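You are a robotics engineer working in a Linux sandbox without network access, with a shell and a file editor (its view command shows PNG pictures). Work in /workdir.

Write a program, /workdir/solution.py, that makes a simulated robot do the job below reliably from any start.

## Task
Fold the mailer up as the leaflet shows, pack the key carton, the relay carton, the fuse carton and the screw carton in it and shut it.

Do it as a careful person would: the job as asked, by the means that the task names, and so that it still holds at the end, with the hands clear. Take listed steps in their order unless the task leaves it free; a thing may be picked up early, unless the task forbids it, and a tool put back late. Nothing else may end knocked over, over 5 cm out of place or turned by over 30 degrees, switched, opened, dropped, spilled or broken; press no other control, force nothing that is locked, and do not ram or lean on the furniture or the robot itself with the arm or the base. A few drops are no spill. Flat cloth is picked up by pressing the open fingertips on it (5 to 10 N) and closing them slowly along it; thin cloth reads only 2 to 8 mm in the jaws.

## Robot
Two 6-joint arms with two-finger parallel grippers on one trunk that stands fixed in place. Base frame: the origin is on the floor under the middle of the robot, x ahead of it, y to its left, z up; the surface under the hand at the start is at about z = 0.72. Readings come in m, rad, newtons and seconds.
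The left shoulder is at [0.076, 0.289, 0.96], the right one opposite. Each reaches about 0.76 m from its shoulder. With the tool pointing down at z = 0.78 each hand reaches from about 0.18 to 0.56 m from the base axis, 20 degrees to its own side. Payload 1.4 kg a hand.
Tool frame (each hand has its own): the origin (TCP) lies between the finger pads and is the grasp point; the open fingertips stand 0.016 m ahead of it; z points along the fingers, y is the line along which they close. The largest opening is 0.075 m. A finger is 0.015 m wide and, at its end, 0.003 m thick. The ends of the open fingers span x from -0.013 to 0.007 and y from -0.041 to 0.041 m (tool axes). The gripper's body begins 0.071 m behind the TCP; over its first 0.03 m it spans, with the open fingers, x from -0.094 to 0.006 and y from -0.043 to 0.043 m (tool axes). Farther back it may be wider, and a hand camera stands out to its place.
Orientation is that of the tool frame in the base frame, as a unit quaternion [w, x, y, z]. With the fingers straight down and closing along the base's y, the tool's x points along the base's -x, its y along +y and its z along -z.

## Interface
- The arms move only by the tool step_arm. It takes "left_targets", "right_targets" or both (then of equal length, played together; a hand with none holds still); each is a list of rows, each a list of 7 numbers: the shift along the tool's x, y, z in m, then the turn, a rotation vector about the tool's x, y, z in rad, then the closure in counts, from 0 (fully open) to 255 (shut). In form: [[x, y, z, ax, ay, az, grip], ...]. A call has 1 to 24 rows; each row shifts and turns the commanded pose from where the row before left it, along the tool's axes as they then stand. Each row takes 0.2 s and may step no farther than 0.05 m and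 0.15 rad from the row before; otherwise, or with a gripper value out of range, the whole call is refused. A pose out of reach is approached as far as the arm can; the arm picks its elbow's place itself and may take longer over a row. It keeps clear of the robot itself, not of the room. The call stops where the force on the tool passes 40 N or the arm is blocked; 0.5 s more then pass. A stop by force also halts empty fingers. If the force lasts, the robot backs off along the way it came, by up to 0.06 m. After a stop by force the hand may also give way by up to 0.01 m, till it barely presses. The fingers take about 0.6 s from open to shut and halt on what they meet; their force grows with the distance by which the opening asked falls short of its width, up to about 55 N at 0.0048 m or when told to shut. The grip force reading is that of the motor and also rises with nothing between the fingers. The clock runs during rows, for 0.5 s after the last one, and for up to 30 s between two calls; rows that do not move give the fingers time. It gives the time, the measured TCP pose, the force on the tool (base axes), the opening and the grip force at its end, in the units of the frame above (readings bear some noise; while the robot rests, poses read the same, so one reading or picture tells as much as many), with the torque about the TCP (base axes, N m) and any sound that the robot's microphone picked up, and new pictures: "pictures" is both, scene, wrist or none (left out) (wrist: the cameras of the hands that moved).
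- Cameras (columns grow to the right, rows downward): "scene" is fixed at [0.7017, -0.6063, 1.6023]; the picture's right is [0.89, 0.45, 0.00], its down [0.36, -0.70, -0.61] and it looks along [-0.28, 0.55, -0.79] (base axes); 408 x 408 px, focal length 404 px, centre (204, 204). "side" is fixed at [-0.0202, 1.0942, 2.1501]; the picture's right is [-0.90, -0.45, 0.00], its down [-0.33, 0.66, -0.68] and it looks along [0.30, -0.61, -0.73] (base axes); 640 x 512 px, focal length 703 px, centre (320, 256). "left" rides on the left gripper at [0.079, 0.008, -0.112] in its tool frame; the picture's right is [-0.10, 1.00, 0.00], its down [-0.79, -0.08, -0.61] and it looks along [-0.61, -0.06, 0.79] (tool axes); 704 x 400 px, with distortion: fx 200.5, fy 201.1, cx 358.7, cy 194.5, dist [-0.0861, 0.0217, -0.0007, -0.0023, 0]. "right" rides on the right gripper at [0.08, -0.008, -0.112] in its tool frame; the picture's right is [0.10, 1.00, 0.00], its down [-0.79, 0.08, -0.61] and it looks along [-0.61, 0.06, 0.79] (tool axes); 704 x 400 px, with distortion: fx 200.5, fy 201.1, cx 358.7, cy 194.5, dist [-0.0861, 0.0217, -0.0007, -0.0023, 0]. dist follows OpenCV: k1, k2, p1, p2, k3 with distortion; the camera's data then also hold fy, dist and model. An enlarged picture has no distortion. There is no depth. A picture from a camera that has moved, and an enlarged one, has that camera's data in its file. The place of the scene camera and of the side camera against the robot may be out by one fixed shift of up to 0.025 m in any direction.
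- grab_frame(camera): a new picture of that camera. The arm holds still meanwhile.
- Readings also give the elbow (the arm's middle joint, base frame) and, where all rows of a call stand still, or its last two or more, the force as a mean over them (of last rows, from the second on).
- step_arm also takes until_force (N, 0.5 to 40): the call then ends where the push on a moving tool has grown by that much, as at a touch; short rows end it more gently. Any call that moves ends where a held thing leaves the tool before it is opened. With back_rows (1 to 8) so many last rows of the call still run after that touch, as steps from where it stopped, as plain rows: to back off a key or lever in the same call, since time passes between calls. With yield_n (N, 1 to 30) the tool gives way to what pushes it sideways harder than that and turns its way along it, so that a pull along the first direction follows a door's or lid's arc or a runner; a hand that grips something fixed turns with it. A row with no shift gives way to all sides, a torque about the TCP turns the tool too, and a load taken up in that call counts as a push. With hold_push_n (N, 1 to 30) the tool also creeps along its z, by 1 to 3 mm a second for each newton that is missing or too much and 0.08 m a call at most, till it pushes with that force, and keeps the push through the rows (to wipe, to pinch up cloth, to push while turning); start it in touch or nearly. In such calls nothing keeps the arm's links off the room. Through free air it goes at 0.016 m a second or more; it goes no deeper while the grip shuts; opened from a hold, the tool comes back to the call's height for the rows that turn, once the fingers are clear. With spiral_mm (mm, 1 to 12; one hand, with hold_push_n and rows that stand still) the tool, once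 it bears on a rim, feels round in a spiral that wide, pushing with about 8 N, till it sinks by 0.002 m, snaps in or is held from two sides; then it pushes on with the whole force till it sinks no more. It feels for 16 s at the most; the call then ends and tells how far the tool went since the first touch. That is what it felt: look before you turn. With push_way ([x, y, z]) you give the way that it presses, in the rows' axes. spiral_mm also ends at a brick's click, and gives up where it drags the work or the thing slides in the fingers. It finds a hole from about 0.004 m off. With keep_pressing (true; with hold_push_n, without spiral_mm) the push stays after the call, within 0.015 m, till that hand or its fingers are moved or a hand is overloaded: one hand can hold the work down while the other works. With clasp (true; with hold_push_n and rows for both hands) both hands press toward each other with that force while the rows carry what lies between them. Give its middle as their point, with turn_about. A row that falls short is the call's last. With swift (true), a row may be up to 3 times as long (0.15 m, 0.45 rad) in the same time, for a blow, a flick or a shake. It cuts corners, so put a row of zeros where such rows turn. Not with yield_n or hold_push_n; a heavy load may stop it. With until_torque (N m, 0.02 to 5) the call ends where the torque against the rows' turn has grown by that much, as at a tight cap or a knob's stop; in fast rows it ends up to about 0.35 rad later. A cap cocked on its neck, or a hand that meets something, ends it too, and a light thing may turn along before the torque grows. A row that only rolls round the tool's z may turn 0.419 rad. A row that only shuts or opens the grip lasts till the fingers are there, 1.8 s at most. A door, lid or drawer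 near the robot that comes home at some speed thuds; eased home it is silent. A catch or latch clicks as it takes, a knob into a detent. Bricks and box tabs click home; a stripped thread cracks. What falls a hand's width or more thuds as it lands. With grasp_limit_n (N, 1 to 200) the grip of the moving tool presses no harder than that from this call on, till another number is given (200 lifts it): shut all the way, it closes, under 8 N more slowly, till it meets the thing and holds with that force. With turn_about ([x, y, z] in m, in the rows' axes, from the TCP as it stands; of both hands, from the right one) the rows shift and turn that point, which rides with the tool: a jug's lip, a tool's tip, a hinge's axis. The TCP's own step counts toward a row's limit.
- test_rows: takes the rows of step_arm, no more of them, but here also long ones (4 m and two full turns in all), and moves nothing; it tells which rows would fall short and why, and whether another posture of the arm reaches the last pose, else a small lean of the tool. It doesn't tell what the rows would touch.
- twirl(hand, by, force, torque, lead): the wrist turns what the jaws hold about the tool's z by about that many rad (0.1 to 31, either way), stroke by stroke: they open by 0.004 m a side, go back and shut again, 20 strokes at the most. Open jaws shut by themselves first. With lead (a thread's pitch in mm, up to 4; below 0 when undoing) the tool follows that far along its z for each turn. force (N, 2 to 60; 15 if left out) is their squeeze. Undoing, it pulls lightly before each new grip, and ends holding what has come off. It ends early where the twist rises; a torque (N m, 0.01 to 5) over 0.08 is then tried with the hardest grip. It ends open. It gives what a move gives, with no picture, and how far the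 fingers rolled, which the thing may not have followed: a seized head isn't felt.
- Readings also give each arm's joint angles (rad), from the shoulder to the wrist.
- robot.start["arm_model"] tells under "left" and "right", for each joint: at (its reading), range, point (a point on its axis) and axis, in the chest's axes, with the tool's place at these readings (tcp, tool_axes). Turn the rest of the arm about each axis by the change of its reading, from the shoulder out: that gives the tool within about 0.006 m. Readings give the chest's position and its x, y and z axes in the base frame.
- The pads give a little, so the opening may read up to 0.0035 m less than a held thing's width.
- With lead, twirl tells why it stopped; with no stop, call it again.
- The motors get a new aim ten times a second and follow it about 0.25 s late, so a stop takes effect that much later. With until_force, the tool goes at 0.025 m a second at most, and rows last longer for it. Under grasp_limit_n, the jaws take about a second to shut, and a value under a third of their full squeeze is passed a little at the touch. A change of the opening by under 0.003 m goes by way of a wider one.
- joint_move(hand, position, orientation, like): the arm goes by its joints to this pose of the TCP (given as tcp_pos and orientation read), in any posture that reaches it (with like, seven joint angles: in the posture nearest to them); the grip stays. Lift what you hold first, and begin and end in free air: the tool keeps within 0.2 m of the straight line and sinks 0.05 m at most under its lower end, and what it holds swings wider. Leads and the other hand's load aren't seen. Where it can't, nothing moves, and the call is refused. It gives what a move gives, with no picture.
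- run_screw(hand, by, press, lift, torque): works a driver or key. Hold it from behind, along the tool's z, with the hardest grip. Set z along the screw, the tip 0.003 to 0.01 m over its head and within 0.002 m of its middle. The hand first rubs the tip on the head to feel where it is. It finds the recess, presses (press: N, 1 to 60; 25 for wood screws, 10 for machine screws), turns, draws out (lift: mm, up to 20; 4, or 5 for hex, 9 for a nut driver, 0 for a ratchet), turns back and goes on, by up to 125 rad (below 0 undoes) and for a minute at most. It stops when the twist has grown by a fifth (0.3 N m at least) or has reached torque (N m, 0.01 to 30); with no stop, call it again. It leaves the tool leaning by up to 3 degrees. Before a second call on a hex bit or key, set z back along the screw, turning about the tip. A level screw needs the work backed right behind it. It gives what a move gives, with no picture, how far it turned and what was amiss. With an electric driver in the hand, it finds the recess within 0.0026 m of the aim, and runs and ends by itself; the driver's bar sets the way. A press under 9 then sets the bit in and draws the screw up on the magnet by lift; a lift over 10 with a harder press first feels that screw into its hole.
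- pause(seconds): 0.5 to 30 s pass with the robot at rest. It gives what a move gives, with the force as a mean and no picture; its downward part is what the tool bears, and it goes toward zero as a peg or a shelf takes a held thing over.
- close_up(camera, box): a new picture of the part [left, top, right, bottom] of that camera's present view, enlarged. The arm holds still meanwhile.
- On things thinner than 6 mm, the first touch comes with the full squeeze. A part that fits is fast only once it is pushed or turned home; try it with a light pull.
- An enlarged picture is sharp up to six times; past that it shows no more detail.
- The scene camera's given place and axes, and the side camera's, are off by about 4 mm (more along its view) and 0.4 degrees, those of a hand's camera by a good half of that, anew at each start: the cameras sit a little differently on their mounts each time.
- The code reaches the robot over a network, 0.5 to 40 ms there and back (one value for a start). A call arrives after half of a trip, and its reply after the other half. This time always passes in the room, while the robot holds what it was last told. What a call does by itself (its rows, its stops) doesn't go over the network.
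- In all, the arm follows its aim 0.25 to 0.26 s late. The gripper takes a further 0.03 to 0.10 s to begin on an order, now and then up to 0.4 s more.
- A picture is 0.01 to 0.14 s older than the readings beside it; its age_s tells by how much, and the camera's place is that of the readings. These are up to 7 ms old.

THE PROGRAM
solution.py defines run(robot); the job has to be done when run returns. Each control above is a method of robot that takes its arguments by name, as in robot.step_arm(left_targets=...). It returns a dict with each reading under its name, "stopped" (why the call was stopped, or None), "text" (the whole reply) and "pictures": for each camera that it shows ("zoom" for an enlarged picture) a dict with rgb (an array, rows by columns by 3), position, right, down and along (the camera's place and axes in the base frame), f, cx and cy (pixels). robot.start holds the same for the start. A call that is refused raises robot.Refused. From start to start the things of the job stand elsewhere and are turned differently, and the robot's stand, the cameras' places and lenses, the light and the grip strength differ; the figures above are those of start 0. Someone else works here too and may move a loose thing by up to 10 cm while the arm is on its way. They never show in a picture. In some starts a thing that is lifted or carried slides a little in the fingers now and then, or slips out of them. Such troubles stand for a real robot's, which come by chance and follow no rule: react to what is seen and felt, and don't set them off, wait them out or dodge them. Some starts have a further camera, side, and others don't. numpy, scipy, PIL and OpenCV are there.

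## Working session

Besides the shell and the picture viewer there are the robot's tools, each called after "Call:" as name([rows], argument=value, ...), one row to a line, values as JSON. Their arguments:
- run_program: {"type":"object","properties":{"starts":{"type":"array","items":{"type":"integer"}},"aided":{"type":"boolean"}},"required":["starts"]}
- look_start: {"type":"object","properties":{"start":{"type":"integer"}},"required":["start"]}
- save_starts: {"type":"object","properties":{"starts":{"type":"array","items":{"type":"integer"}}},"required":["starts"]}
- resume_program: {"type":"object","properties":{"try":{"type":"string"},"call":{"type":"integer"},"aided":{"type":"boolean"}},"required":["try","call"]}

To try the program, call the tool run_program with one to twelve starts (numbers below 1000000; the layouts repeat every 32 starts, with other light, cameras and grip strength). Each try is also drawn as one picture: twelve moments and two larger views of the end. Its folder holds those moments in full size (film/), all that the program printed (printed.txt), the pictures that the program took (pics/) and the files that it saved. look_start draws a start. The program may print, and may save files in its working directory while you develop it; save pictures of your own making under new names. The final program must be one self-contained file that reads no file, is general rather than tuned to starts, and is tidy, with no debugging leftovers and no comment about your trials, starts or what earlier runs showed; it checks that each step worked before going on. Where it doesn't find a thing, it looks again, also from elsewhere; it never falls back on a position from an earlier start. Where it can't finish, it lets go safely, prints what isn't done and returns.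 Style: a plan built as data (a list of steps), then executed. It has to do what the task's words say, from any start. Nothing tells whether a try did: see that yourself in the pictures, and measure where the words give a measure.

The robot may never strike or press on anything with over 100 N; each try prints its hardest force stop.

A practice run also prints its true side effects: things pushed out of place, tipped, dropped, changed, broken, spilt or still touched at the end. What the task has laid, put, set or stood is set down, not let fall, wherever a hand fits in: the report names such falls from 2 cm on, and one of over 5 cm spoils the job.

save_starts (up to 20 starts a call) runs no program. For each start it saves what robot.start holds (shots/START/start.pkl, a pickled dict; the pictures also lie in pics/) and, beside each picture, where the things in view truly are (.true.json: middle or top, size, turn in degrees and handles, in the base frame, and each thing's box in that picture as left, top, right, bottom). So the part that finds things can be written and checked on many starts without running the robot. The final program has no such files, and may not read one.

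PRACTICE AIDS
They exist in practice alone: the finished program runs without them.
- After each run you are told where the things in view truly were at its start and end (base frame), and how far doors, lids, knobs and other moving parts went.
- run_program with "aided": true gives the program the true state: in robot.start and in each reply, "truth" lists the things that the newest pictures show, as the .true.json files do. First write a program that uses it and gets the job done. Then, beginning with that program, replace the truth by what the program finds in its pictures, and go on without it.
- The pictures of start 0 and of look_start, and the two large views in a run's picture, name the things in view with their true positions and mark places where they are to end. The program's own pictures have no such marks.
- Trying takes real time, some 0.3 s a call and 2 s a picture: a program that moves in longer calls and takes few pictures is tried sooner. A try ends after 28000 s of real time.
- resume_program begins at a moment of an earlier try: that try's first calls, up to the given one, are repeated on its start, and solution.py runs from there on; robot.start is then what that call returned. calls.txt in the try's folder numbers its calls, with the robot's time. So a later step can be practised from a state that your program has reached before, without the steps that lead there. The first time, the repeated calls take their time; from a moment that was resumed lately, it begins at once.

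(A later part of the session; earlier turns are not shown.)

```bash
cd /workdir; cat dev/ops.py
```

```text
from lib import *
I=np.interp
N=leaning(0,0,90)
HN={1:'right',-1:'left'}
def on(panel,p,**ang): return apply(panel_frames({k.replace('_',' '):v for k,v in ang.items()})[panel],p)
def resume(robot,f,n):
    return X(robot,glob.glob(f'/workdir/runs/{f}*/c{n}.st')[0])
def ori(side,front=0,fin=90): return turn((0,1,0),side)@turn((1,0,0),front)@leaning(0,0,fin)
FLIP=np.diag([-1.,1,1]); FY=np.diag([1.,-1,1])
def mir(w):
    w=dict(w)
    if w['p'] is not None: w['p']=FLIP@np.array(w['p'],float)
    if w['R'] is not None: w['R']=FLIP@w['R']@FY
    if w['tip'] is not None: w['tip']=FY@np.array(w['tip'],float)
    w['push']=FLIP@w['push']; return w
def A(x,s,W=None,O=None,tag='',**k):
    f=lambda P: None if P is None else [w if s>0 else mir(w) for w in (P if isinstance(P,list) else [P])]
    if not x.go(*((f(O),f(W)) if s>0 else (f(W),f(O))),tag=tag,**k):
        x.zoom('zz',(0,30,40),80); raise Trouble('stopped')
def T_(x,s,W,tag='',**k):
    for w in W:
        A(x,s,w,tag=tag,wait=0,**k)
        if not hasattr(x,'dry'): x.arms[HN[s]].steer()
def relax(x,s): x.arms[HN[s]].bias=np.zeros(6)
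def dwell(x,s,w,z,n=5):
    for i in range(n):
        if x.tip(HN[s])[2]<z: break
        A(x,s,w,tag='dwell',wait=6)
def holdpath(p,R,f=20,z=90,tip=TIP): return [to((*p,z),R,opening=0,tip=tip),to((*p,15),speed=20),to((*p,2),push=(0,0,-2),speed=4),to((*p,2),push=(0,0,-2)),to((*p,2),push=(0,0,-f))]
def here(x,s): return x.tip(HN[s],x.arms[HN[s]].aim)*(s,1,1)
def unhold(x,s,z=90):
    p=here(x,-s)*(-1,1,1); return [to(p),to((p[0],p[1],z),speed=25)]
def ang(x,n):
    n={'front':'front wall','back':'back wall','tuck':'tuck flap'}.get(n,n)
    return x.th['mailer '+n]['now']
def pic(x,s,name,box=(200,40,520,280)): x.wz(name,HN[s],box)
def TM(x): m=x.th['mailer']; return flat_frame(*np.array(m['centre'][:2])*1e3,m['yaw'])
def anchor(x): x.D=x.M@inv(TM(x))
def follow(x): x.M=x.D@TM(x)
def fix(x,s,tag=''):
    v=x.look(HN[s])[0]; T,info,n=fit_flat(v,x.M,getattr(x,'flat',NAMES)); M=v.pose@T; d=untwist(inv(x.M)@M); tip=x.tip(HN[s])
    x.p('    fix',tag,n,'at tip',np.round(apply(inv(x.M)@M,tip)-tip,1),np.round(np.degrees(d[3:]),1),x.angles())
    if n>50 and np.abs(d[3:5]).max()<.05: x.M=M
    x.save()
def meas(x,s,tag=''):
    a=x.arms[HN[s]]; v=x.look(HN[s])[0]; T,info,n=fit_flat(v,x.M,getattr(x,'flat',NAMES)); H=inv(T)@inv(a.mount); g=a.gap/2
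    x.p('    meas',tag,n,np.round(apply(H,[(1,-g,16),(1,g,16)]),1).tolist(),x.angles())
def pinch(x,s,p,out,R0,tx=1,end=-25,near=36.5,help=6,P=11,tilt=1.6,F=20,gap=75,look=False,spin=.12,slow=True):
    """p: where the near finger's inner face goes"""
    R=lambda t: turn((-sin(out),cos(out),0),t)@R0
    sy=np.sign(R0[:2,1]@[cos(out),sin(out)]); u=np.array([cos(out),sin(out),0]); D=np.array((0,0,-F))-u*help; M=x.M; p=np.array(p)-1.5*u[:2]
    A(x,s,to((*p,35),R(tilt),opening=gap,tip=(tx,-(gap/2+1.5)*sy,16)),tag='over',wait=2); fix(x,s)
    A(x,s,[to((*p,9),speed=10),to((*p,2.5),push=(0,0,-1),speed=3),to((*p,2.5),push=(0,0,-5)),to((*p,2),push=(0,0,-12)),to((*p,2),push=D)],tag='press',wait=2)
    if look: meas(x,s)
    A(x,s,to((*p,2),push=D,opening=0),tag='pinch',wait=1,grasp_limit_n=P)
    if look: meas(x,s)
    t=(tx,-(near+(gap-75)/2)*sy,16)
    if slow: A(x,s,[to((*p,2),R(-2.5),push=D,tip=t)],spin=.008,tag='roll')
    A(x,s,to((*p,2),R(end),push=D,tip=t),spin=spin,tag='roll',wait=0)
    held=x.arms[HN[s]].gap>50 or hasattr(x,'dry')
    A(x,s,to((*p,3),push=(0,0,-10),opening=75),tag='open',wait=3,grasp_limit_n=200)
    A(x,s,[to(np.array((*p,20))+u*3,speed=12),to((*p,60),R(0))],tag='up'); x.M=M
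    if not held: raise Trouble('slipped')


def Rs(lean,hd=0,rho=0): return turn((1,0,0),rho)@turn((0,0,1),hd)@turn((0,1,0),lean)@N
def row(table,a):
    t=np.array(table,float); return [I(a,t[:,0],c) for c in t[:,1:].T]
def tagged(w,**k): return w|dict(ang={n.replace('_',' '):v for n,v in k.items()})
def front_pinch(x,s):
    A(x,s,to((40,-50,100),leaning(0,0,180),tip=TIP),to((-190,-20,130),N,tip=TIP),tag='to')
    pinch(x,s,(40,-50),-90,leaning(0,0,180),end=-35,near=35)
    x.flat=[n for n in NAMES if 'front' not in n]
def front_wall(x,s,tag='a'):
    A(x,s,[to((60,-134,60),ori(0,12,180),tip=(1,37.5,16),opening=75),to((60,-134,40))],holdpath((-65,25),leaning(32,15,90)),tag='hold',wait=2)
    A(x,s,to((60,-130,4),speed=8),tag='low')
    def arc(a,f=3.5,rad=0,way=None):
        P=np.array([-63*cos(a)+2,63*sin(a)-12]) if a<=90 else np.array([-54*cos(a)-2*sin(a),1.4+54*sin(a)-2*cos(a)]); w=a if way is None else way
        return tagged(to((60,-61.5+P[0],P[1]),push=(0,f*sin(w)+rad*cos(a),f*cos(w)-rad*sin(a))),front=max(a,15))
    A(x,s,[arc(15,0,5),arc(25,3,4),arc(35,3,3),arc(45,3.5,2),arc(55),arc(65)],speed=5,tag='65')
    T_(x,s,[arc(a,f,0,w) for a,f,w in((80,4,80),(92,4.2,92),(105,4.5,105),(116,5,116),(126,5,126),(134,5.5,136))],speed=8,tag='134'); pic(x,s,tag+'0')
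    A(x,s,[arc(146,14,0,160),arc(155,27,0,170)],speed=4,tag='press',wait=3); dwell(x,s,arc(155,27,0,170),24); pic(x,s,tag+'1'); relax(x,s)
    A(x,s,[arc(a,0) for a in(158,140,120,100,85)]+[to((60,-85,49)),to((60,-90,110))],speed=12,tag='back'); pic(x,s,tag+'2'); follow(x)
    x.ang=dict(front=90); x.ang.update({h+' front ear':-41 for h in HANDS})
def back_wall(x,s,tag='b'):
    A(x,s,[to((150,-20,140),N,tip=TIP),to((120,120,110),leaning(25,90,90))],unhold(x,s,110),tag='to')
    pinch(x,s,(76,197),0,leaning(30,90,90),tx=6,end=-26,F=18,P=10)
    A(x,s,to((165,190,50),Rs(55,-20),tip=(1,-39,16),opening=75),holdpath((-55,-15),ori(-22,5,100),z=110),tag='hold',wait=2)
    A(x,s,[to((165,190,30)),to((160,190,3),speed=6)],tag='down',wait=2)
    A(x,s,[to((97,190,3),push=(-1,0,0),speed=3)],tag='in')
    def b(th,f=1.5,X=97): return tagged(to(on('back',(X,190,-2),back=th),Rs(55+th/10,min(0,-20+th/5),th*.55),push=(0,-f*sin(th),f*cos(th))),back=th)
    A(x,s,[b(a) for a in(10,20,30,45,60,72)],speed=12,tag='90'); x.zoom(tag+'0',(0,60,60),80)
    A(x,s,[b(a,0) for a in(60,45,35,25)]+[to(on('back',(190,190,-8),back=25))],speed=25,tag='back'); x.zoom(tag+'1',(0,60,60),80); follow(x)
OVER=((15,90,145,3,55,21,76),(35,75,145,3,55,18,78),(60,75,145,3,58,4,87),(80,75,140,3,50,-3,95),(95,75,130,4,38,-3,102),(110,72,105,5,30,0,105),(122,70,80,5,30,0,105),(133,65,56,5,30,0,105),(148,65,55,4,26,0,105),(162,65,55,3,22,0,105))
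def back_over(x,s,tag='c'):
    def b(th,f=0,way=None,X=None):
        Xt,r,off,*o=row(OVER,th); w=th if way is None else way
        return tagged(to(on('back',(X or Xt,61.5+r,-off),back=th),ori(*o),push=(0,-f*sin(w),f*cos(w)),tip=TIP,opening=0),back=max(th,33),lid=I(th,(150,162),(0,-14)))
    A(x,s,b(15,X=175),[to(here(x,-s)*(-1,1,1)),to((-70,-20,100),speed=20),to((-178,-20,100))]+holdpath((-180,-15),ori(-28,0),z=40),tag='hold',wait=2)
    A(x,s,b(15),tag='under',speed=15)
    A(x,s,[b(a,I(a,(30,90),(0,2))) for a in(35,50,65,80,95)],speed=15,tag='95'); x.zoom(tag+'0',(0,60,60),80)
    T_(x,s,[b(110,2.2,112),b(122,3,128),b(128,3.7,136),b(134,5,145)],speed=10,tag='134'); pic(x,s,tag+'1')
    A(x,s,[b(146,14,162),b(155,27,170)],speed=4,tag='press',wait=3); dwell(x,s,b(155,27,170),24); pic(x,s,tag+'2'); relax(x,s)
    A(x,s,[b(a) for a in(158,145,133,122,110,95,80)]+[to((190,95,125),ori(45,5))],speed=15,tag='back'); x.zoom(tag+'3',(0,60,60),80); follow(x)
    x.ang.update(back=88,lid=0); x.ang.update({h+' back ear':-41 for h in HANDS}); x.flat=[n for n in x.flat if not any(k in n for k in('back','lid','tuck','wing'))]
EAR={'back':((-60,24,40,0,75),(-45,19,40,0,75),(-15,9,40,0,75),(15,5,40,3,75),(45,5,40,10,72),(75,5,40,20,60),(105,4,40,30,50),(135,3,38,37,42),(170,3,30,42,28)),
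     'front':((-60,8,5,15,185),(-45,6,5,15,185),(-15,6,15,15,190),(15,5,30,10,190),(45,5,40,10,190),(75,5,45,10,190),(105,5,45,8,190),(135,6,40,0,185),(170,4,30,-10,180))}
def ear(x,s,wall,tag='e',w0=86,peak=174):
    sy=1 if wall=='back' else -1; n=f'right {wall} ear'
    def P(e,f=0,more=0):
        off,*o=row(EAR[wall],e); T=panel_frames({wall:w0-6*(e>130)*(f>0),n:e})[n]
        return to(apply(T,(145,sy*(61.5+20),-off-more)),ori(*o),push=T[:3,2]*f,tip=TIP,opening=0)|dict(ang={f'{HN[s]} {wall} ear':max(e,-41 if f or e<0 else 86)})
    p=P(-48,0,4)['p']
    if wall=='back': A(x,s,[to((215,110,70),ori(35,10,75),tip=TIP,opening=0),to((170,135,30)),to(p+(8,12,0),speed=12),P(-48,0,4)|dict(speed=6)],tag='pre')
    else: A(x,s,[to((170,-30,130),ori(20,10,140),tip=TIP,opening=0),to(p+(0,-4,75),ori(*EAR[wall][1][2:])),P(-48,0,4)|dict(speed=15)],tag='pre')
    pic(x,s,tag+'0')
    A(x,s,[P(e,1.3) for e in(-35,-15,5,25,45,65,85,105,125,145,160,peak)],speed=8,tag='in',wait=2); pic(x,s,tag+'1')
    A(x,s,[P(e) for e in(150,125,105,85,65)]+[to((160,sy*25,50),speed=15),to((200,0,100),ori(30,5,100))],speed=12,tag='back'); pic(x,s,tag+'2')
def ears(x,s,tag):
    ear(x,s,'back',tag+'b'); ear(x,s,'front',tag+'f')
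def rehold(x,s,p,R): A(x,s,O=unhold(x,s,50)+holdpath(p,R,z=50),tag='hold',wait=2)
def swap(x,s,p,R,z=100):
    """hand s (which held) lets go, the other one holds"""
    A(x,s,[to(here(x,s)),to(here(x,s)*(1,1,0)+(0,0,z),speed=25)],holdpath(p,R,z=z),tag='swap',wait=2)
def SP(o,t,i,r,off=0,Y=-12):
    T=panel_frames({'right outer':o,'right top':t,'right inner':i})['right inner']
    return apply(T,(173.2+r,Y,-off)),T[:3,2],T[:3,0]
def sw(x,s,o,t,i,r,side,f=0,drag=0,gap=0,off=0,front=25,face=0,**k):
    p,n,d=SP(o,t,i,r,off); h=HN[s]
    return to(p,ori(side,front),push=n*f+d*drag,opening=gap,tip=(1,gap/2+face,16),**k)|dict(ang={h+' outer':o,h+' top':t,h+' inner':i})
def square_front(x,s,tag='q'):
    R=ori(0,0,180); P=lambda z,Y=-63: (40,Y,z)
    A(x,s,[to((90,-50,120),ori(0,0,150),tip=TIP,opening=75),to(P(90,-66),R),to(P(25,-66),speed=20)],tag='over',wait=2)
    A(x,s,to(P(25),opening=24),tag='near',wait=2); grip(x,s,15)
    A(x,s,to(P(25),ori(0,-4,180),push=(0,0,-1)),tag='lean',wait=2); pic(x,s,tag+'0')
    A(x,s,to(opening=40),tag='open',wait=2,grasp_limit_n=200)
    A(x,s,to(P(100),R,speed=25),tag='up'); pic(x,s,tag+'1'); x.ang=x.ang|dict(front=90)
def square_back(x,s,tag='r',B=88,twist=-20):
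    def w(b,e,out=0,**k):
        T=panel_frames({'back':b,'right wing':e})['right wing']; R=T[:3,:3]@turn((1,0,0),-90)@ori(25,0,0)
        return to(apply(T,(108,192,1.4))-R[:,2]*out,R,tip=TIP,**k)|dict(ang={'back':b,HN[s]+' wing':e})
    A(x,s,[to((210,20,170),ori(20,0,45),tip=TIP,opening=75),w(82,5,65),w(82,5,0,speed=20)],tag='over',wait=2)
    A(x,s,w(84,5,opening=20),tag='near',wait=2); grip(x,s,15)
    A(x,s,w(B,twist),tag='twist',spin=.06,wait=2); x.zoom(tag+'0',(0,60,60),80)
    A(x,s,w(B,-2),tag='twist',spin=.06,wait=2)
    A(x,s,w(B,-2,opening=50),tag='open',wait=2,grasp_limit_n=200)
    A(x,s,[w(B,-2,80,speed=25),to((220,0,150),ori(25,10,60))],tag='out'); x.zoom(tag+'1',(0,60,60),80)
def grip(x,s,F):
    A(x,s,to(opening=0,push=x.M[:3,:3].T@getattr(x.arms[HN[s]],'push',np.zeros(3))*(s,1,1)),tag='grip',wait=1,grasp_limit_n=F)
def side_lift(x,s,tag,F=4.5):
    A(x,s,[to((252,-12,70),ori(50,15),opening=0,tip=TIP),to((250,-12,15),speed=20),to((248,-12,2),speed=5),to((240,-12,2),push=(-2,0,0),speed=3),to((239,-12,2),push=(-F,0,0))],tag='edge',wait=2)
    A(x,s,[to((176+63*cos(a),-12,2+63*sin(a)),push=np.array((-f*cos(a)-1.5*sin(a),0,1.5*cos(a)-f*sin(a)))) for a,f in((8,F),(16,F),(26,F),(36,F),(46,4),(56,3),(66,2))],speed=5,tag='lift'); pic(x,s,tag+'a')
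    A(x,s,[to((216,-12,50)),to((232,-12,36)),to((255,-12,30),speed=15)],speed=8,tag='off'); pic(x,s,tag+'b')
def side_raise(x,s,tag):
    A(x,s,[to((248,-12,3),ori(50,15),speed=8),to((214,-12,3),speed=6)],tag='under')
    def w(o,r,f): return sw(x,s,o,16,14,r,I(o,(10,90),(50,25)),f,-.5,off=3,front=I(o,(0,60),(15,25)))
    A(x,s,[w(o,r,1.2) for o,r in((0,36),(15,33),(30,30))],speed=10,tag='30'); pic(x,s,tag+'0')
    A(x,s,[w(o,r,f) for o,r,f in((45,28,1.3),(60,26,1.4),(75,24,1.5),(91,22,2))],speed=12,tag='92'); pic(x,s,tag+'1')
def side_top(x,s,tag):
    for k,W in enumerate(([(30,14,25,30,3.5),(45,14,24,60,4)],[(60,15,22,70,4.5),(75,15,20,70,4.5),(88,15,18,70,4.5)])):
        T_(x,s,[sw(x,s,91,t,i,22,sd,f,gap=g,face=2) for t,i,sd,g,f in W],speed=5,tag='top'); pic(x,s,tag+str(k+2))
def side_down(x,s,tag):
    def w(i,r,f=2.5,t=90,drag=.5):
        p=SP(90,t,i,r)[0]; side=I(i,(14,40),(15,0)); gap=float(np.clip((106.5-p[0])/cos(side),8,75))
        return sw(x,s,90,t,i,r,side,f,drag,gap)
    T_(x,s,[w(15,32,3.5),w(18,42,3),w(25,50)],speed=6,tag='slide'); pic(x,s,tag+'4')
    T_(x,s,[w(i,50) for i in(38,50)],speed=8,tag='50'); relax(x,s)
    A(x,s,[w(62,50,2),w(74,50,1)],speed=8,tag='74'); pic(x,s,tag+'5')
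    side_seat(x,s,tag)
def side_seat(x,s,tag):
    A(x,s,to((93,-12,14),ori(0,25),tip=TIP,push=(0,0,-1)),tag='centre',wait=2); grip(x,s,200)
    for k in range(5):
        A(x,s,to((99,-12,15)),tag='centre',wait=3)
        if x.arms[HN[s]].gap<11 or hasattr(x,'dry'): break
    else: raise Trouble('not seated')
    grip(x,s,7)
    for F in (12,15,18,21,24):
        z=x.tip(HN[s])[2]
        A(x,s,to((99,-12,z-2),push=(0,0,-F)),tag='down',wait=2)
        if hasattr(x,'dry') or 'click' in x.r['text'] or z<10: break
    A(x,s,to((99,-12,x.tip(HN[s])[2]+1)),tag='ease'); pic(x,s,tag+'6')
    A(x,s,to(opening=35),tag='open',wait=2,grasp_limit_n=200)
    A(x,s,to((100,-25,100),speed=20),tag='up',wait=2); pic(x,s,tag+'7')
    x.ang=x.ang|{HN[s]+' '+n:90 for n in('outer','top','inner')}
def ridge(x,s,tag):
    R=ori(0,12,35); P=lambda z,f=0,**k: to((97,-2,z),R,push=(0,0,-f),tip=(3,0,16),opening=0,**k)
    A(x,s,to((130,-20,120)),unhold(x,s,110)+[to((-220,-20,120))],tag='away')
    A(x,s,[to((110,-10,110),ori(0,15,45),tip=TIP,opening=0),P(90),P(72,speed=8),P(67,2,speed=3),P(66,14)],tag='ridge',wait=3)
    A(x,s,[P(67),P(110,speed=20)],tag='up',wait=1); pic(x,s,tag+'8')
def side(x,s,tag,hold=((-62,-32),ori(0,11,94))):
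    A(x,s,to((230,-12,110),ori(25,15),opening=0,tip=TIP),holdpath(*hold,z=110),tag='hold',wait=2)
    side_lift(x,s,tag); side_raise(x,s,tag); side_top(x,s,tag); side_down(x,s,tag); ridge(x,s,tag)

def park(x,s):
    return to(FLIP@apply(inv(x.M),(330,290,870)) if s<0 else apply(inv(x.M),(330,-290,870)),ori(10,0,100),tip=TIP)
def front_hold(x,s,X=-68,place=None):
    """the other hand takes the front wall"""
    R=ori(0,0,0); P=lambda z,**k: to((X,-62,z),R,tip=TIP,**k)
    A(x,-s,[mir(w) for w in(to((-130,-60,130),ori(0,0,45),tip=TIP,opening=40),P(95),P(34,speed=20))],park(x,s) if 0 else None,tag='over',wait=2)
    A(x,-s,to(opening=16),tag='near'); grip(x,-s,200)
    if place:
        A(x,-s,mir(P(36)),tag='lift'); x.M=flat_frame(place[0],place[1]*s,-90)
        if hasattr(x,'dry'): x.c.M=x.M
        A(x,-s,[mir(P(36)),mir(P(33))],tag='carry',speed=15,spin=.06,wait=2)
    A(x,-s,mir(P(34,push=(0,0,-10))),tag='hold')
    if place and not hasattr(x,'dry'): x.zoom('zc',(0,30,60),80); x.D=x.D.copy(); follow(x)
def front_free(x,s):
    p=here(x,-s); A(x,-s,to(p),tag='ease'); A(x,-s,to(opening=30),tag='open',wait=2,grasp_limit_n=200)
    A(x,-s,[to((p[0],p[1],95),speed=25),to((200,-50,130),ori(10,0,120))],tag='up')
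def wingP(x,s,e,f=0,gap=None,off=0,r=42,lean=52,out=0,S=58):
    T=panel_frames({'back':90,'right wing':e})['right wing']; R=ori(lean,0,0); gap=(r*sin(e)+14)*(e>0) if gap is None else gap
    return to(apply(T,(92.4+r,124.4+S,-off))-R[:,2]*out,R,push=T[:3,2]*f,opening=gap,tip=(1,-gap/2,16))|dict(ang={HN[s]+' wing':e})
def wing(x,s,tag):
    W=lambda *a,**k: wingP(x,s,*a,**k)
    A(x,s,[to((230,20,150),ori(30,0,45),tip=TIP,opening=0),W(0,off=22,out=50),W(0,off=22)],tag='behind',wait=2)
    A(x,s,[W(e,f,off=o) for e,f,o in((0,0,12),(15,1.5,8),(30,2,6),(50,2.3,4),(70,2.5,2),(90,2.5,0))],speed=8,tag='90'); x.zoom(tag+'0',(0,60,110),70)
    A(x,s,[W(e,f) for e,f in((105,2.5),(120,2),(135,1),(150,0),(163,0))],speed=8,tag='163',wait=2); x.zoom(tag+'1',(0,60,110),70)
    A(x,s,to((54,59,121),tip=TIP),tag='centre'); grip(x,s,200); A(x,s,to(),wait=3,tag='flat'); x.zoom(tag+'2',(0,60,110),70)
def wing_off(x,s,tag):
    W=lambda *a,**k: wingP(x,s,*a,**k)
    A(x,s,[W(e) for e in(150,135,120,100,80)]+[W(75,out=70)|dict(speed=25,ang={HN[s]+' wing':90})],speed=12,tag='off',wait=2); x.zoom(tag+'3',(0,60,110),70)
def tuckP(x,s,lam,tau,N=0,T=0,rho=38,off=0,X=30,gap=0,fin=180,front=12,side=20,B=90):
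    F=panel_frames({'back':B,'lid':lam,'tuck':tau})['tuck']; R=ori(side,front,fin)
    return to(apply(F,(X,244.1+rho,-off)),R,push=F[:3,2]*N+F[:3,1]*T,opening=gap,tip=(1,-gap/2*np.sign(R[1,1]),16))|dict(ang=dict(lid=lam,tuck=tau))
def tuck_fold(x,s,tag,gap=54,goal=104):
    hold=np.array((-54,60,121.))
    def P(a,r,f=0,way=0,h=(61.5,182.6)):
        return to((30,h[0]-r*sin(a),h[1]+r*cos(a)),ori(I(a,(0,90),(20,10)),I(a,(0,90),(12,5)),180),push=(0,-f*cos(way),-f*sin(way)),opening=gap,tip=(1,gap/2,16))|dict(ang=dict(tuck=max(0,a+3)))
    A(x,s,[to((150,0,265),ori(20,15,150),tip=TIP,opening=gap),P(-12,84),P(-24,48)],to(hold),tag='behind',wait=2)
    a,f,rho=-15,4,43
    for k in range(16):
        A(x,s,P(min(a+14,goal+2),rho,f,a+8),to(hold,push=(0,f*cos(a+8),0)),speed=8,tag=f'{a:.0f},{f},{rho:.0f}',wait=2)
        p=x.tip(HN[s]); dy,dz=61.5+2*(x.tip(HN[-s])[1]-60)-p[1],p[2]-182.6; last,a=a,np.degrees(np.arctan2(dy,dz))
        if k%3==2: x.zoom(tag+'%02d'%k,(0,60,150),70)
        if a>goal-2: break
        f=min(f+(a-last<7),9); rho=np.clip(rho+.6*(42-np.hypot(dy,dz)),36,56)
    x.zoom(tag+'20',(0,60,150),70); x.f=f
    A(x,s,cage(x,s,0),to(hold),speed=6,tag='cage',wait=2); x.zoom(tag+'21',(0,60,150),70)
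def backstop(x,s,tag):
    R=ori(55,-12,85)
    A(x,s,[to((150,90,70),ori(50,-5,75),tip=TIP,opening=0),to((60,90,45),R),to((60,76,45),speed=10),to((60,69,45),push=(0,-1,0),speed=4)],tag='stop',wait=2)
def pin(x,s,tag,F=15):
    R=ori(42,0,10); P=lambda z,f=0,X=101,**k: to((X,-5,z),R,push=(0,0,-f),tip=(3,0,16),opening=0,**k)
    A(x,s,[P(100,X=150),P(80,speed=15),P(72,speed=6)],tag='over',wait=3); T_(x,s,[P(72)],tag='steer')
    A(x,s,[P(67,2,speed=3),P(66,F)],tag='pin',wait=3)
def cage(x,s,l,t=112,N=5,L=2,rho=35,X=35):
    front=max(0,l-32); d=l-front; gap=rho*(cos(d+t-90)+sin(d+t-90)*sin(d)/cos(d))+3
    w=tuckP(x,s,l,t,N,0,rho=rho,X=X,side=I(l,(0,40),(10,0)),gap=gap,front=front)
    w['push']=w['push']+L*np.array((0,-cos(l),-sin(l))); return w
def polar(p): d=p[1:]-(61.5,62.9); return np.hypot(*d),np.degrees(np.arctan2(-d[0],d[1]))
def close(x,s,tag,goal=70):
    r0,a0=polar(cage(x,s,0)['p']); N,L=4,2; l=0
    for k in range(20):
        A(x,s,cage(x,s,min(l+9,goal),N=N,L=L),speed=5,tag=f'l{l:.0f} N{N:.1f} L{L:.1f}',wait=2)
        r,a=polar(x.tip(HN[s])); last,l=l,a-a0; N=np.clip(N+.25*(r-r0),1,9); L=np.clip(L+.6*(l-last<min(5,goal-last-2))-.6*(l-last>11),0,6)
        if k%2==1 or l>50: x.zoom(tag+'%02d'%k,(0,20,90),70)
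        if l>goal-2: break
def press(x,s,tag):
    def P(l,f,front,gap):
        F=panel_frames({'back':90,'lid':l})['lid']
        return to(apply(F,(35,206,0)),ori(0,front,180),push=F[:3,2]*f,opening=gap,tip=(1,-gap/2,16))|dict(ang=dict(lid=l,tuck=180-l))
    A(x,s,[P(71,3,22,48),P(72,4,8,60),P(74,5,0,72)],speed=5,spin=.08,tag='turn',wait=2); x.zoom(tag+'0',(0,20,90),70)
    relax(x,s); A(x,s,[P(80,6,0,75),P(87,7,0,75),P(91,12,0,75)],speed=5,tag='press',wait=3); x.zoom(tag+'1',(0,20,90),70)
    A(x,s,[P(88,0,0,75),to((90,-20,140),speed=12)],[to((-101,-5,68)),to((-150,-5,120),speed=12)],speed=5,tag='up',wait=3); x.zoom(tag+'2',(0,20,60),70)
```

```bash
cd /workdir; cat dev/chk.py dev/opt.py dev/t14.py dev/t15.py dev/mont.py; ls runs | tr '\n' ' '; ls shots | tr '\n' ' '; cat shots/28/pics/*scene*.true.json | head -c 5000
```

```text
import sys; sys.path.insert(0,'/workdir/dev')
from lib import *
from scipy.spatial import cKDTree
def boxpts(lo,hi,st=8):
    g=[np.linspace(a,b,max(2,int((b-a)/st)+1)) for a,b in zip(lo,hi)]
    P=np.stack(np.meshgrid(*g,indexing='ij'),-1).reshape(-1,3)
    return P[(np.isclose(P,lo)|np.isclose(P,hi)).any(1)]
def cyl(a,b,r,st=10):
    a,b=np.array(a,float),np.array(b,float); d=unit(b-a); u=unit(np.cross(d,(0.3,0.5,0.8))); v=np.cross(d,u)
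    return np.array([a+(b-a)*t+r*(u*cos(k)+v*sin(k)) for t in np.linspace(0,1,int(np.linalg.norm(b-a)/st)+2) for k in range(0,360,24)])
_F=[]
for z in np.arange(16,-60,-3.):
    xm=np.interp(-z,[-16,-6,6,25,38,47,50],[-5,-14,-23,-42,-56,-74,-94]); th=np.interp(-z,[-16,-4,8,55],[3,7,9,28])
    for x in np.linspace(6.5,xm,int((6.5-xm)/4)+2):
        for y in (0,th): _F.append((x,y,z))
_F=np.array(_F)
_B=np.vstack([boxpts((-94,-43,-83),(6,43,-60)),cyl((-44,0,-83),(-44,0,-150),29),boxpts((64,-24,-142),(108,24,-98)),boxpts((-15,-12,-135),(64,12,-120))])
def hand(gap): 
    f=_F+(0,gap/2,0); return np.vstack([f,f*(1,-1,1)]),_B
def armpts(a,T,q):
    _,A,P=a.chain(q+a.error(q))
    return np.vstack([cyl(P[5],P[4],32),cyl(P[4],P[3],34),cyl(P[3],P[2],32,20),cyl(P[4]-A[4]*35,P[4]+A[4]*35,30),cyl(P[3]-A[3]*38,P[3]+A[3]*38,30)])
def panel_dist(P,ang,skip=()):
    out={}
    for n,T in panel_frames(ang).items():
        if n in skip: continue
        Q=apply(inv(T),P); O=np.array(PANELS[n][3],float); A,B=O,np.roll(O,-1,0)
        d=Q[:,None,:2]-A; e=B-A; t=np.clip((d*e).sum(-1)/((e*e).sum(-1)+1e-9),0,1); dd=np.linalg.norm(d-t[...,None]*e,axis=-1).min(1)
        ins=((((A[:,1]>Q[:,1,None])!=(B[:,1]>Q[:,1,None]))&(Q[:,0,None]<A[:,0]+(Q[:,1,None]-A[:,1])*e[:,0]/(e[:,1]+1e-12))).sum(1)%2)==1
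        out[n]=np.hypot(np.where(ins,0,dd),Q[:,2]-1.4)-1.4
    return out
def ab(n): return {'floor':'fl','front':'F','back':'B'}.get(n) or (n if ' ' not in n else ''.join(w[0] for w in n.split()))
class C:
    def __init__(s,x0=385,y0=-60,yaw=-90,start=28):
        st=load(start); s.arms={h:Arm(st,h) for h in HANDS}; s.M=flat_frame(x0,y0,yaw); s.ims=[]
    def check(s,ang,L=None,R=None,tag='',draw=False,thr=12):
        """L,R=(p,R,gap,tip)"""
        o=tag+' '; pts={}
        for h,w in zip(HANDS,(L,R)):
            if w is None: continue
            p,Rm,gap,tip=w; a=s.arms[h]; T=frame(p,Rm)@frame(-np.array(tip,float)); q,miss=a.solve(s.M@T,a.at); f,b=hand(gap)
            f,b=apply(T,f),apply(T,b); l=apply(inv(s.M),armpts(a,None,q)); pts[h]=np.vstack([f,b,l]); room=a.room(q)
            k=np.argmin(np.minimum(q-a.range[:,0],a.range[:,1]-q))
            o+=f"| {h[0].upper()} room {room:.2f}{'(j%d)'%k if room<.15 else ''}{' MISS%.0f'%miss if miss>1 else ''} "
            far=np.linalg.norm(f-p,axis=1)>14
            for nm,P in(('f',f[far]),('b',np.vstack([b,l]))):
                for n,d in panel_dist(P,ang).items():
                    if d.min()<(thr if nm=='b' else 3): o+=f"{nm}:{ab(n)}={d.min():.0f} "
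            if f[:,2].min()<-3: o+=f'bench(f)={f[:,2].min():.0f} '
            if b[:,2].min()<12: o+=f'bench={b[:,2].min():.0f} '
            W=apply(s.M,pts[h][:len(f)+len(b)+200]); d=np.hypot(np.maximum(W[:,0]-160,0),np.maximum(np.abs(W[:,2]-870)-20,0)).min()
            if d<25: o+=f'plat={d:.0f} '
        if len(pts)==2: o+=f"| hands={cKDTree(pts['left']).query(pts['right'])[0].min():.0f}"
        print(o)
        if draw: s.draw(ang,pts,tag)
    def draw(s,ang,pts,tag):
        row=[]
        for U in (np.array([[1,0,0],[0,-1,0]]),np.array([[1,0,0],[0,0,-1]]),np.array([[0,1,0],[0,0,-1]])):
            im=np.full((330,470,3),255,np.uint8); c=np.array([235,190 if U[1,1] else 310]); f=lambda P:(P@U.T*.85+c).round().astype(int)
            for h,P in pts.items():
                u=f(P); u=u[(u>=0).all(1)&(u<(470,330)).all(1)]; im[u[:,1],u[:,0]]=(0,0,255) if h=='left' else (220,0,0)
            for n,T in panel_frames(ang).items(): cv2.polylines(im,[f(apply(T,[(*v,1.4) for v in PANELS[n][3]])).astype(np.int32)],True,(0,130,0),1)
            cv2.putText(im,tag,(4,14),0,.45,(0,0,0)); row.append(im)
        s.ims+=row
    def show(s): grid(s.ims,3)
def both(**k): return {f'{h} {n.replace("_"," ")}':v for n,v in k.items() for h in HANDS}
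if __name__=='__main__':
    c=C(); a=c.arms['right']; T,A,P=a.chain(a.at); print(apply(inv(T),P)); print(A@T[:3,:3]); print(a.range, a.at, P)
"""Finds smooth hand orientations along a list of contacts."""
import sys; sys.path.insert(0,'/workdir/dev')
from dry import *
def thin(P,st):
    _,i=np.unique(np.round(P/st),axis=0,return_index=True); return P[i]
def pts_of(ang,only=None,skip=()):
    out=[]
    for n,T in panel_frames(ang).items():
        if n in skip or (only and n not in only): continue
        if n not in dryPP: panel_pts({},skip=())
        out.append(apply(T,dryPP[n]))
    return np.vstack(out)
import dry; dryPP=dry._PP
def inside(n,Q):
    O=np.array(PANELS[n][3],float); A,B=O,np.roll(O,-1,0); e=B-A
    return ((((A[:,1]>Q[...,1,None])!=(B[:,1]>Q[...,1,None]))&(Q[...,0,None]<A[:,0]+(Q[...,1,None]-A[:,1])*e[:,0]/(e[:,1]+1e-12))).sum(-1)%2)==1
def plan(way,h='right',other=None,Ms=((380,-40,-90),(405,20,-90)),side=range(-20,61,10),front=range(-20,51,10),fin=range(-30,211,15),smooth=.012,extra=None,body=18):
    """way: dicts with ang, and panel+at(+face) or p; gap, tip, cost(contact point)"""
    cs=[chk.C(*m) for m in Ms]; G=np.array([(a,b,c) for a in side for b in front for c in fin],float); Rs_=np.array([ori(*g) for g in G])
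    ot=None if other is None else cKDTree(hand_pts(cs[0],'left' if h=='right' else 'right',*other)[0])
    nodes=[]
    for w in way:
        gap=w.get('gap',0); tip=np.array(w.get('tip',TIP),float); f,b=chk.hand(gap); f=thin(f,3.5)-tip; b=thin(b,14)-tip
        F,B=np.einsum('oij,pj->opi',Rs_,f),np.einsum('oij,pj->opi',Rs_,b); cost=np.zeros(len(G)); off=np.zeros(len(G)); cp=np.zeros((len(G),2))
        if 'panel' in w:
            n=w['panel']; T=panel_frames(w['ang'])[n]; face=w.get('face',-1); Q=F@T[:3,:3]+(*w['at'],0)
            ins=np.zeros(Q.shape[:2],bool)
            for m in [n]+list(w.get('also',())): ins|=inside(m,Q)
            depth=np.where(ins,-face*Q[...,2],-99); k=depth.argmax(1); off=depth.max(1); cp=Q[np.arange(len(G)),k,:2]
            P=apply(T,np.c_[np.tile(w['at'],(len(G),1)),1.4+face*(1.4+off)])
            if 'cost' in w: cost+=w['cost'](cp,off)
        else: P=np.tile(np.array(w['p'],float),(len(G),1))
        skip=[w.get('panel')]+list(w.get('also',()))+list(w.get('skip',()))
        rest=cKDTree(pts_of(w['ang'],skip=skip)); allp=cKDTree(pts_of(w['ang']))
        far=np.linalg.norm(f,axis=1)>w.get('near',14); ff=(F[:,far][:,::3]+P[:,None]); bb=B+P[:,None]
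        df=rest.query(ff,distance_upper_bound=12)[0].min(1).clip(0,12); db=allp.query(bb,distance_upper_bound=30)[0].min(1).clip(0,30)
        db=np.minimum(db,bb[...,2].min(1)); df=np.minimum(df,ff[...,2].min(1)+3)
        cost+=2*np.maximum(0,9-df)+np.maximum(0,body-db)+30*(db<6)+20*(df<3.5)
        if extra: cost+=extra(G,w)
        ok=np.argsort(cost)[:w.get('keep',260)]; info={}
        for i in ok:
            T=frame(P[i],Rs_[i])@frame(-tip); rooms=[]; plat=99; da=30; dh=99
            for j,c in enumerate(cs):
                a=c.arms[h]; q,miss=a.solve(c.M@T,a.at); rooms.append(a.room(q) if miss<1 else -.3); cam=apply(c.M@T,(86,0,-117))
                if cam[2]<900: plat=min(plat,cam[0]-200)
                W=apply(c.M,bb[i]); plat=min(plat,np.hypot(np.maximum(W[:,0]-160,0),np.maximum(W[:,2]-850,0)).min()-12)
                if j==0:
                    l=apply(inv(c.M),chk.armpts(a,None,q))[::3]; da=min(30,allp.query(l,distance_upper_bound=30)[0].min(),l[:,2].min())
                    if ot is not None: dh=min(99,ot.query(np.vstack([l,bb[i]]),distance_upper_bound=60)[0].min())
            r=min(rooms); cost[i]+=60*max(0,.3-r)+100*(r<.05)+max(0,12-plat)*1.5+50*(plat<0)+max(0,body-da)+.5*max(0,50-dh)+30*(dh<25)
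            info[i]=f'df{df[i]:.0f} db{db[i]:.0f} da{da:.0f} dh{dh:.0f} room{r:.2f} plat{plat:.0f} off{off[i]:.1f} at{ints(cp[i])} p{ints(P[i])}'
        nodes.append((ok,cost[ok],info,off))
    acc=nodes[0][1]; back=[]
    for (i0,_,_,_),(i1,c1,_,_) in zip(nodes,nodes[1:]):
        d=np.degrees(np.arccos(np.clip((np.einsum('aij,bij->ab',Rs_[i0],Rs_[i1])-1)/2,-1,1))); tot=acc[:,None]+smooth*d**2
        back.append(tot.argmin(0)); acc=tot.min(0)+c1
    k=acc.argmin(); path=[k]
    for b in back[::-1]: path.append(b[path[-1]])
    for w,(ok,c,info,off),k in zip(way,nodes,path[::-1]): print(w.get('tag',''),ints(G[ok[k]]),f'c{c[k]:.0f}',info[ok[k]])
    print('total',round(acc.min()))
def S(**k):
    a={}
    for n,v in k.items():
        n=n.replace('_',' ')
        if n in PANELS: a[n]=v
        else: a.update({f'{h} {n}':v for h in HANDS})
    return a
from dry import *
import multiprocessing as mp
Dry.tip=lambda s,h,T=None: s.st[h]['p'].copy()
Dry.call=lambda s,*a,**k: dict(text='',stopped=None)
OPS=dict(F=lambda x:(front_pinch(x,1),front_wall(x,1)),Fl=lambda x:(front_pinch(x,-1),front_wall(x,-1)),B=lambda x:(back_wall(x,1),back_over(x,1)),eR=lambda x:ears(x,1,''),eL=lambda x:ears(x,-1,''),sq=lambda x:(square_front(x,-1),square_back(x,1)),sR=lambda x:side(x,1,''),sL=lambda x:side(x,-1,''))
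def f(m):
    o=f'{m}: '
    for n,op in OPS.items():
        d=Dry(*m,full=False); op(d); w=[w for w in sorted(d.worst) if w[1] not in('away','to')][0]; o+=f'{n}={w[0]:.2f}'+(f'({w[1]}{w[2]}{w[3]}{w[4][:1]}) ' if w[0]<.1 else ' ')
    return o
Ms=[(x,y,a) for x in(350,375,400) for y in(-160,-110,-60,0) for a in(-105,-90)]+[(455,-110,-90),(455,-60,-90),(455,0,-90)]
for o in mp.Pool(2).map(f,Ms): print(o)
from lib import *
S=4
g=np.moveaxis(np.mgrid[880:100:-S,600:-700:-S],0,-1); P=np.dstack([g,np.full(g.shape[:2],720.)]); ims=[]
for s in range(32):
    st=load(s); free=np.zeros(g.shape[:2],bool)
    for n,p in st['pictures'].items():
        v=View(p); Q=apply(inv(v.pose),P); free|=v.holds(Q)&(warmth(v.sample(v.project(Q)))<-.08)
    im=np.dstack([free*160]*3).astype(np.uint8); m=truth(s)['mailer']
    for M,c in((flat_frame(*np.array(m['centre'][:2])*1e3,m['yaw']),(255,200,0)),(flat_frame(370,-70,-90),(255,0,0))):
        for pn in PANELS.values():
            q=apply(M,np.c_[pn[3],np.zeros(len(pn[3]))]); cv2.polylines(im,[np.c_[(600-q[:,1])/S,(880-q[:,0])/S].astype(np.int32)],True,c)
    cv2.putText(im,str(s),(3,20),0,.7,(0,255,0),2); ims.append(im)
grid(ims,5)
import sys,glob,cv2,numpy as np,os
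# usage: mont.py pattern cols scale [rundir]
pat=sys.argv[1]; cols=int(sys.argv[2]); sc=float(sys.argv[3])
run=sys.argv[4] if len(sys.argv)>4 else max(glob.glob('/workdir/runs/*'),key=lambda p:int(os.path.basename(p).split('_')[0]))
fs=sum([sorted(glob.glob(run+'/'+p)) for p in pat.split(',')],[])
ims=[]
for f in fs:
    im=cv2.imread(f); im=(255*(im/255.)**0.8).astype(np.uint8); im=cv2.resize(im,None,fx=sc,fy=sc,interpolation=cv2.INTER_AREA if sc<1 else cv2.INTER_CUBIC)
    cv2.putText(im,os.path.basename(f)[:-4],(3,14),0,0.5,(0,255,255),1); ims.append(im)
hh=ims[0].shape[0]; ims=[cv2.resize(i,None,fx=min(1,ims[0].shape[1]*1.4/i.shape[1]),fy=min(1,ims[0].shape[1]*1.4/i.shape[1]),interpolation=cv2.INTER_AREA) for i in ims]
H=max(i.shape[0] for i in ims); W=max(i.shape[1] for i in ims)
o=np.zeros((H*((len(ims)+cols-1)//cols),W*cols,3),np.uint8)
for k,i in enumerate(ims): o[k//cols*H:k//cols*H+i.shape[0],k%cols*W:k%cols*W+i.shape[1]]=i
cv2.imwrite('/workdir/v/a.png',o); print(run,len(ims),o.shape)
003_start5 004_start0 005_start0 006_start0 007_start0 008_start27 009_start27 010_start10 010_start27 011_start27 012_start27 013_start27 014_start27 015_start10 015_start27 016_start28 016_start4 017_start28 017_start4 018_start28 018_start4 019_start28 020_start28 021_start28 022_start28 023_start28 024_start28 025_start28 026_start28 027_start28 028_start28 029_start28 030_start28 031_start28 032_start28 033_start28 034_start28 035_start28 036_start28 037_start28 038_start28 039_start28 040_start28 041_start28 042_start28 043_start16 043_start28 043_start4 044_start16 044_start28 044_start4 045_start28 045_start4 046_start10 046_start28 046_start4 047_start10 047_start28 047_start4 048_start10 048_start28 048_start4 049_start10 049_start28 049_start4 050_start28 051_start28 052_start28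 053_start28 054_start28 055_start28 056_start28 057_start28 058_start28 059_start28 060_start28 061_start28 062_start28 063_start28 064_start28 065_start28 066_start28 067_start28 068_start28 069_start28 070_start28 071_start28 072_start28 073_start28 0 1 10 11 12 13 14 15 16 17 18 19 2 20 21 22 23 24 25 26 27 28 29 3 30 31 4 5 6 7 8 9 {"time_s": 0.0, "things": [{"name": "mailer", "centre": [0.373, -0.12, 0.721], "size": [0.206, 0.123, 0.003], "yaw": -91.0, "tilt": 0, "foot_top_z": [0.72, 0.723], "box": [176, 128, 232, 186]}, {"name": "key carton", "centre": [0.305, 0.154, 0.728], "size": [0.138, 0.024, 0.016], "yaw": -101.0, "tilt": 0, "foot_top_z": [0.72, 0.736], "box": [245, 205, 259, 256]}, {"name": "mailer inside", "top": [0.377, -0.12, 0.723], "size": [0.162, 0.096], "yaw": -91.0}, {"name": "relay carton", "centre": [0.5, 0.094, 0.73], "size": [0.05, 0.036, 0.021], "yaw": -6.0, "tilt": 0, "foot_top_z": [0.72, 0.741], "box": [156, 212, 178, 230]}, {"name": "fuse carton", "centre": [0.466, -0.332, 0.728], "size": [0.042, 0.03, 0.016], "yaw": -17.0, "tilt": 0, "foot_top_z": [0.72, 0.736], "box": [152, 104, 167, 115]}, {"name": "screw carton", "centre": [0.334, -0.416, 0.728], "size": [0.046, 0.034, 0.016], "yaw": -169.0, "tilt": 0, "foot_top_z": [0.72, 0.736], "box": [189, 82, 206, 95]}, {"name": "mailer left front ear", "centre": [0.283, 0.009, 0.721], "handles": [[0.288, 0.031, 0.721]], "moves": "turns", "axis": [1.0, -0.02, 0.0], "pivot": [0.281, -0.019, 0.721], "now": -0.0, "shut_open": [90.0, 0.0], "box": [233, 175, 256, 195]}, {"name": "mailer left outer wall", "centre": [0.375, 0.015, 0.721], "moves": "turns", "axis": [1.0, -0.02, 0.0], "pivot": [0.375, -0.017, 0.721], "now": 0.0, "shut_open": [90.0, 0.0], "box": [185, 179, 238, 204]}, {"name": "mailer left wall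 top", "centre": [0.376, 0.05, 0.721], "moves": "turns", "axis": [1.0, -0.02, 0.0], "pivot": [0.376, 0.046, 0.721], "now": 0.0, "shut_open": [90.0, 0.0], "box": [190, 197, 236, 205]}, {"name": "mailer right front ear", "centre": [0.28, -0.246, 0.721], "handles": [[0.283, -0.268, 0.721]], "moves": "turns", "axis": [-1.0, 0.02, 0.0], "pivot": [0.278, -0.218, 0.721], "now": -0.0, "shut_open": [90.0, 0.0], "box": [215, 114, 237, 128]}, {"name": "mailer front wall", "centre": [0.28, -0.119, 0.721], "moves": "turns", "axis": [0.02, 1.0, 0.0], "pivot": [0.312, -0.119, 0.721], "now": 0.0, "shut_open": [90.0, 0.0], "box": [217, 126, 255, 179]}, {"name": "mailer right outer wall", "centre": [0.371, -0.255, 0.721], "moves": "turns", "axis": [-1.0, 0.02, 0.0], "pivot": [0.372, -0.223, 0.721], "now": 0.0, "shut_open": [90.0, 0.0], "box": [172, 114, 217, 133]}, {"name": "mailer left inner wall", "centre": [0.376, 0.084, 0.721], "handles": [[0.377, 0.107, 0.721]], "moves": "turns", "axis": [1.0, -0.02, 0.0], "pivot": [0.376, 0.053, 0.721], "now": 0.0, "shut_open": [90.0, 0.0], "box": [191, 199, 241, 226]}, {"name": "mailer right wall top", "centre": [0.371, -0.29, 0.721], "moves": "turns", "axis": [-1.0, 0.02, 0.0], "pivot": [0.371, -0.286, 0.721], "now": 0.0, "shut_open": [90.0, 0.0], "box": [173, 113, 212, 118]}, {"name": "mailer right inner wall", "centre": [0.37, -0.324, 0.721], "handles": [[0.37, -0.347, 0.721]], "moves": "turns", "axis": [-1.0, 0.02, 0.0], "pivot": [0.371, -0.293, 0.721], "now": 0.0, "shut_open": [90.0, 0.0], "box": [172, 101, 211, 117]}, {"name": "mailer right back ear", "centre": [0.463, -0.249, 0.721], "handles": [[0.459, -0.271, 0.721]], "moves": "turns", "axis": [-1.0, 0.02, 0.0], "pivot": [0.465, -0.221, 0.721], "now": 0.0, "shut_open": [90.0, 0.0], "box":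 [154, 121, 174, 136]}]}
```

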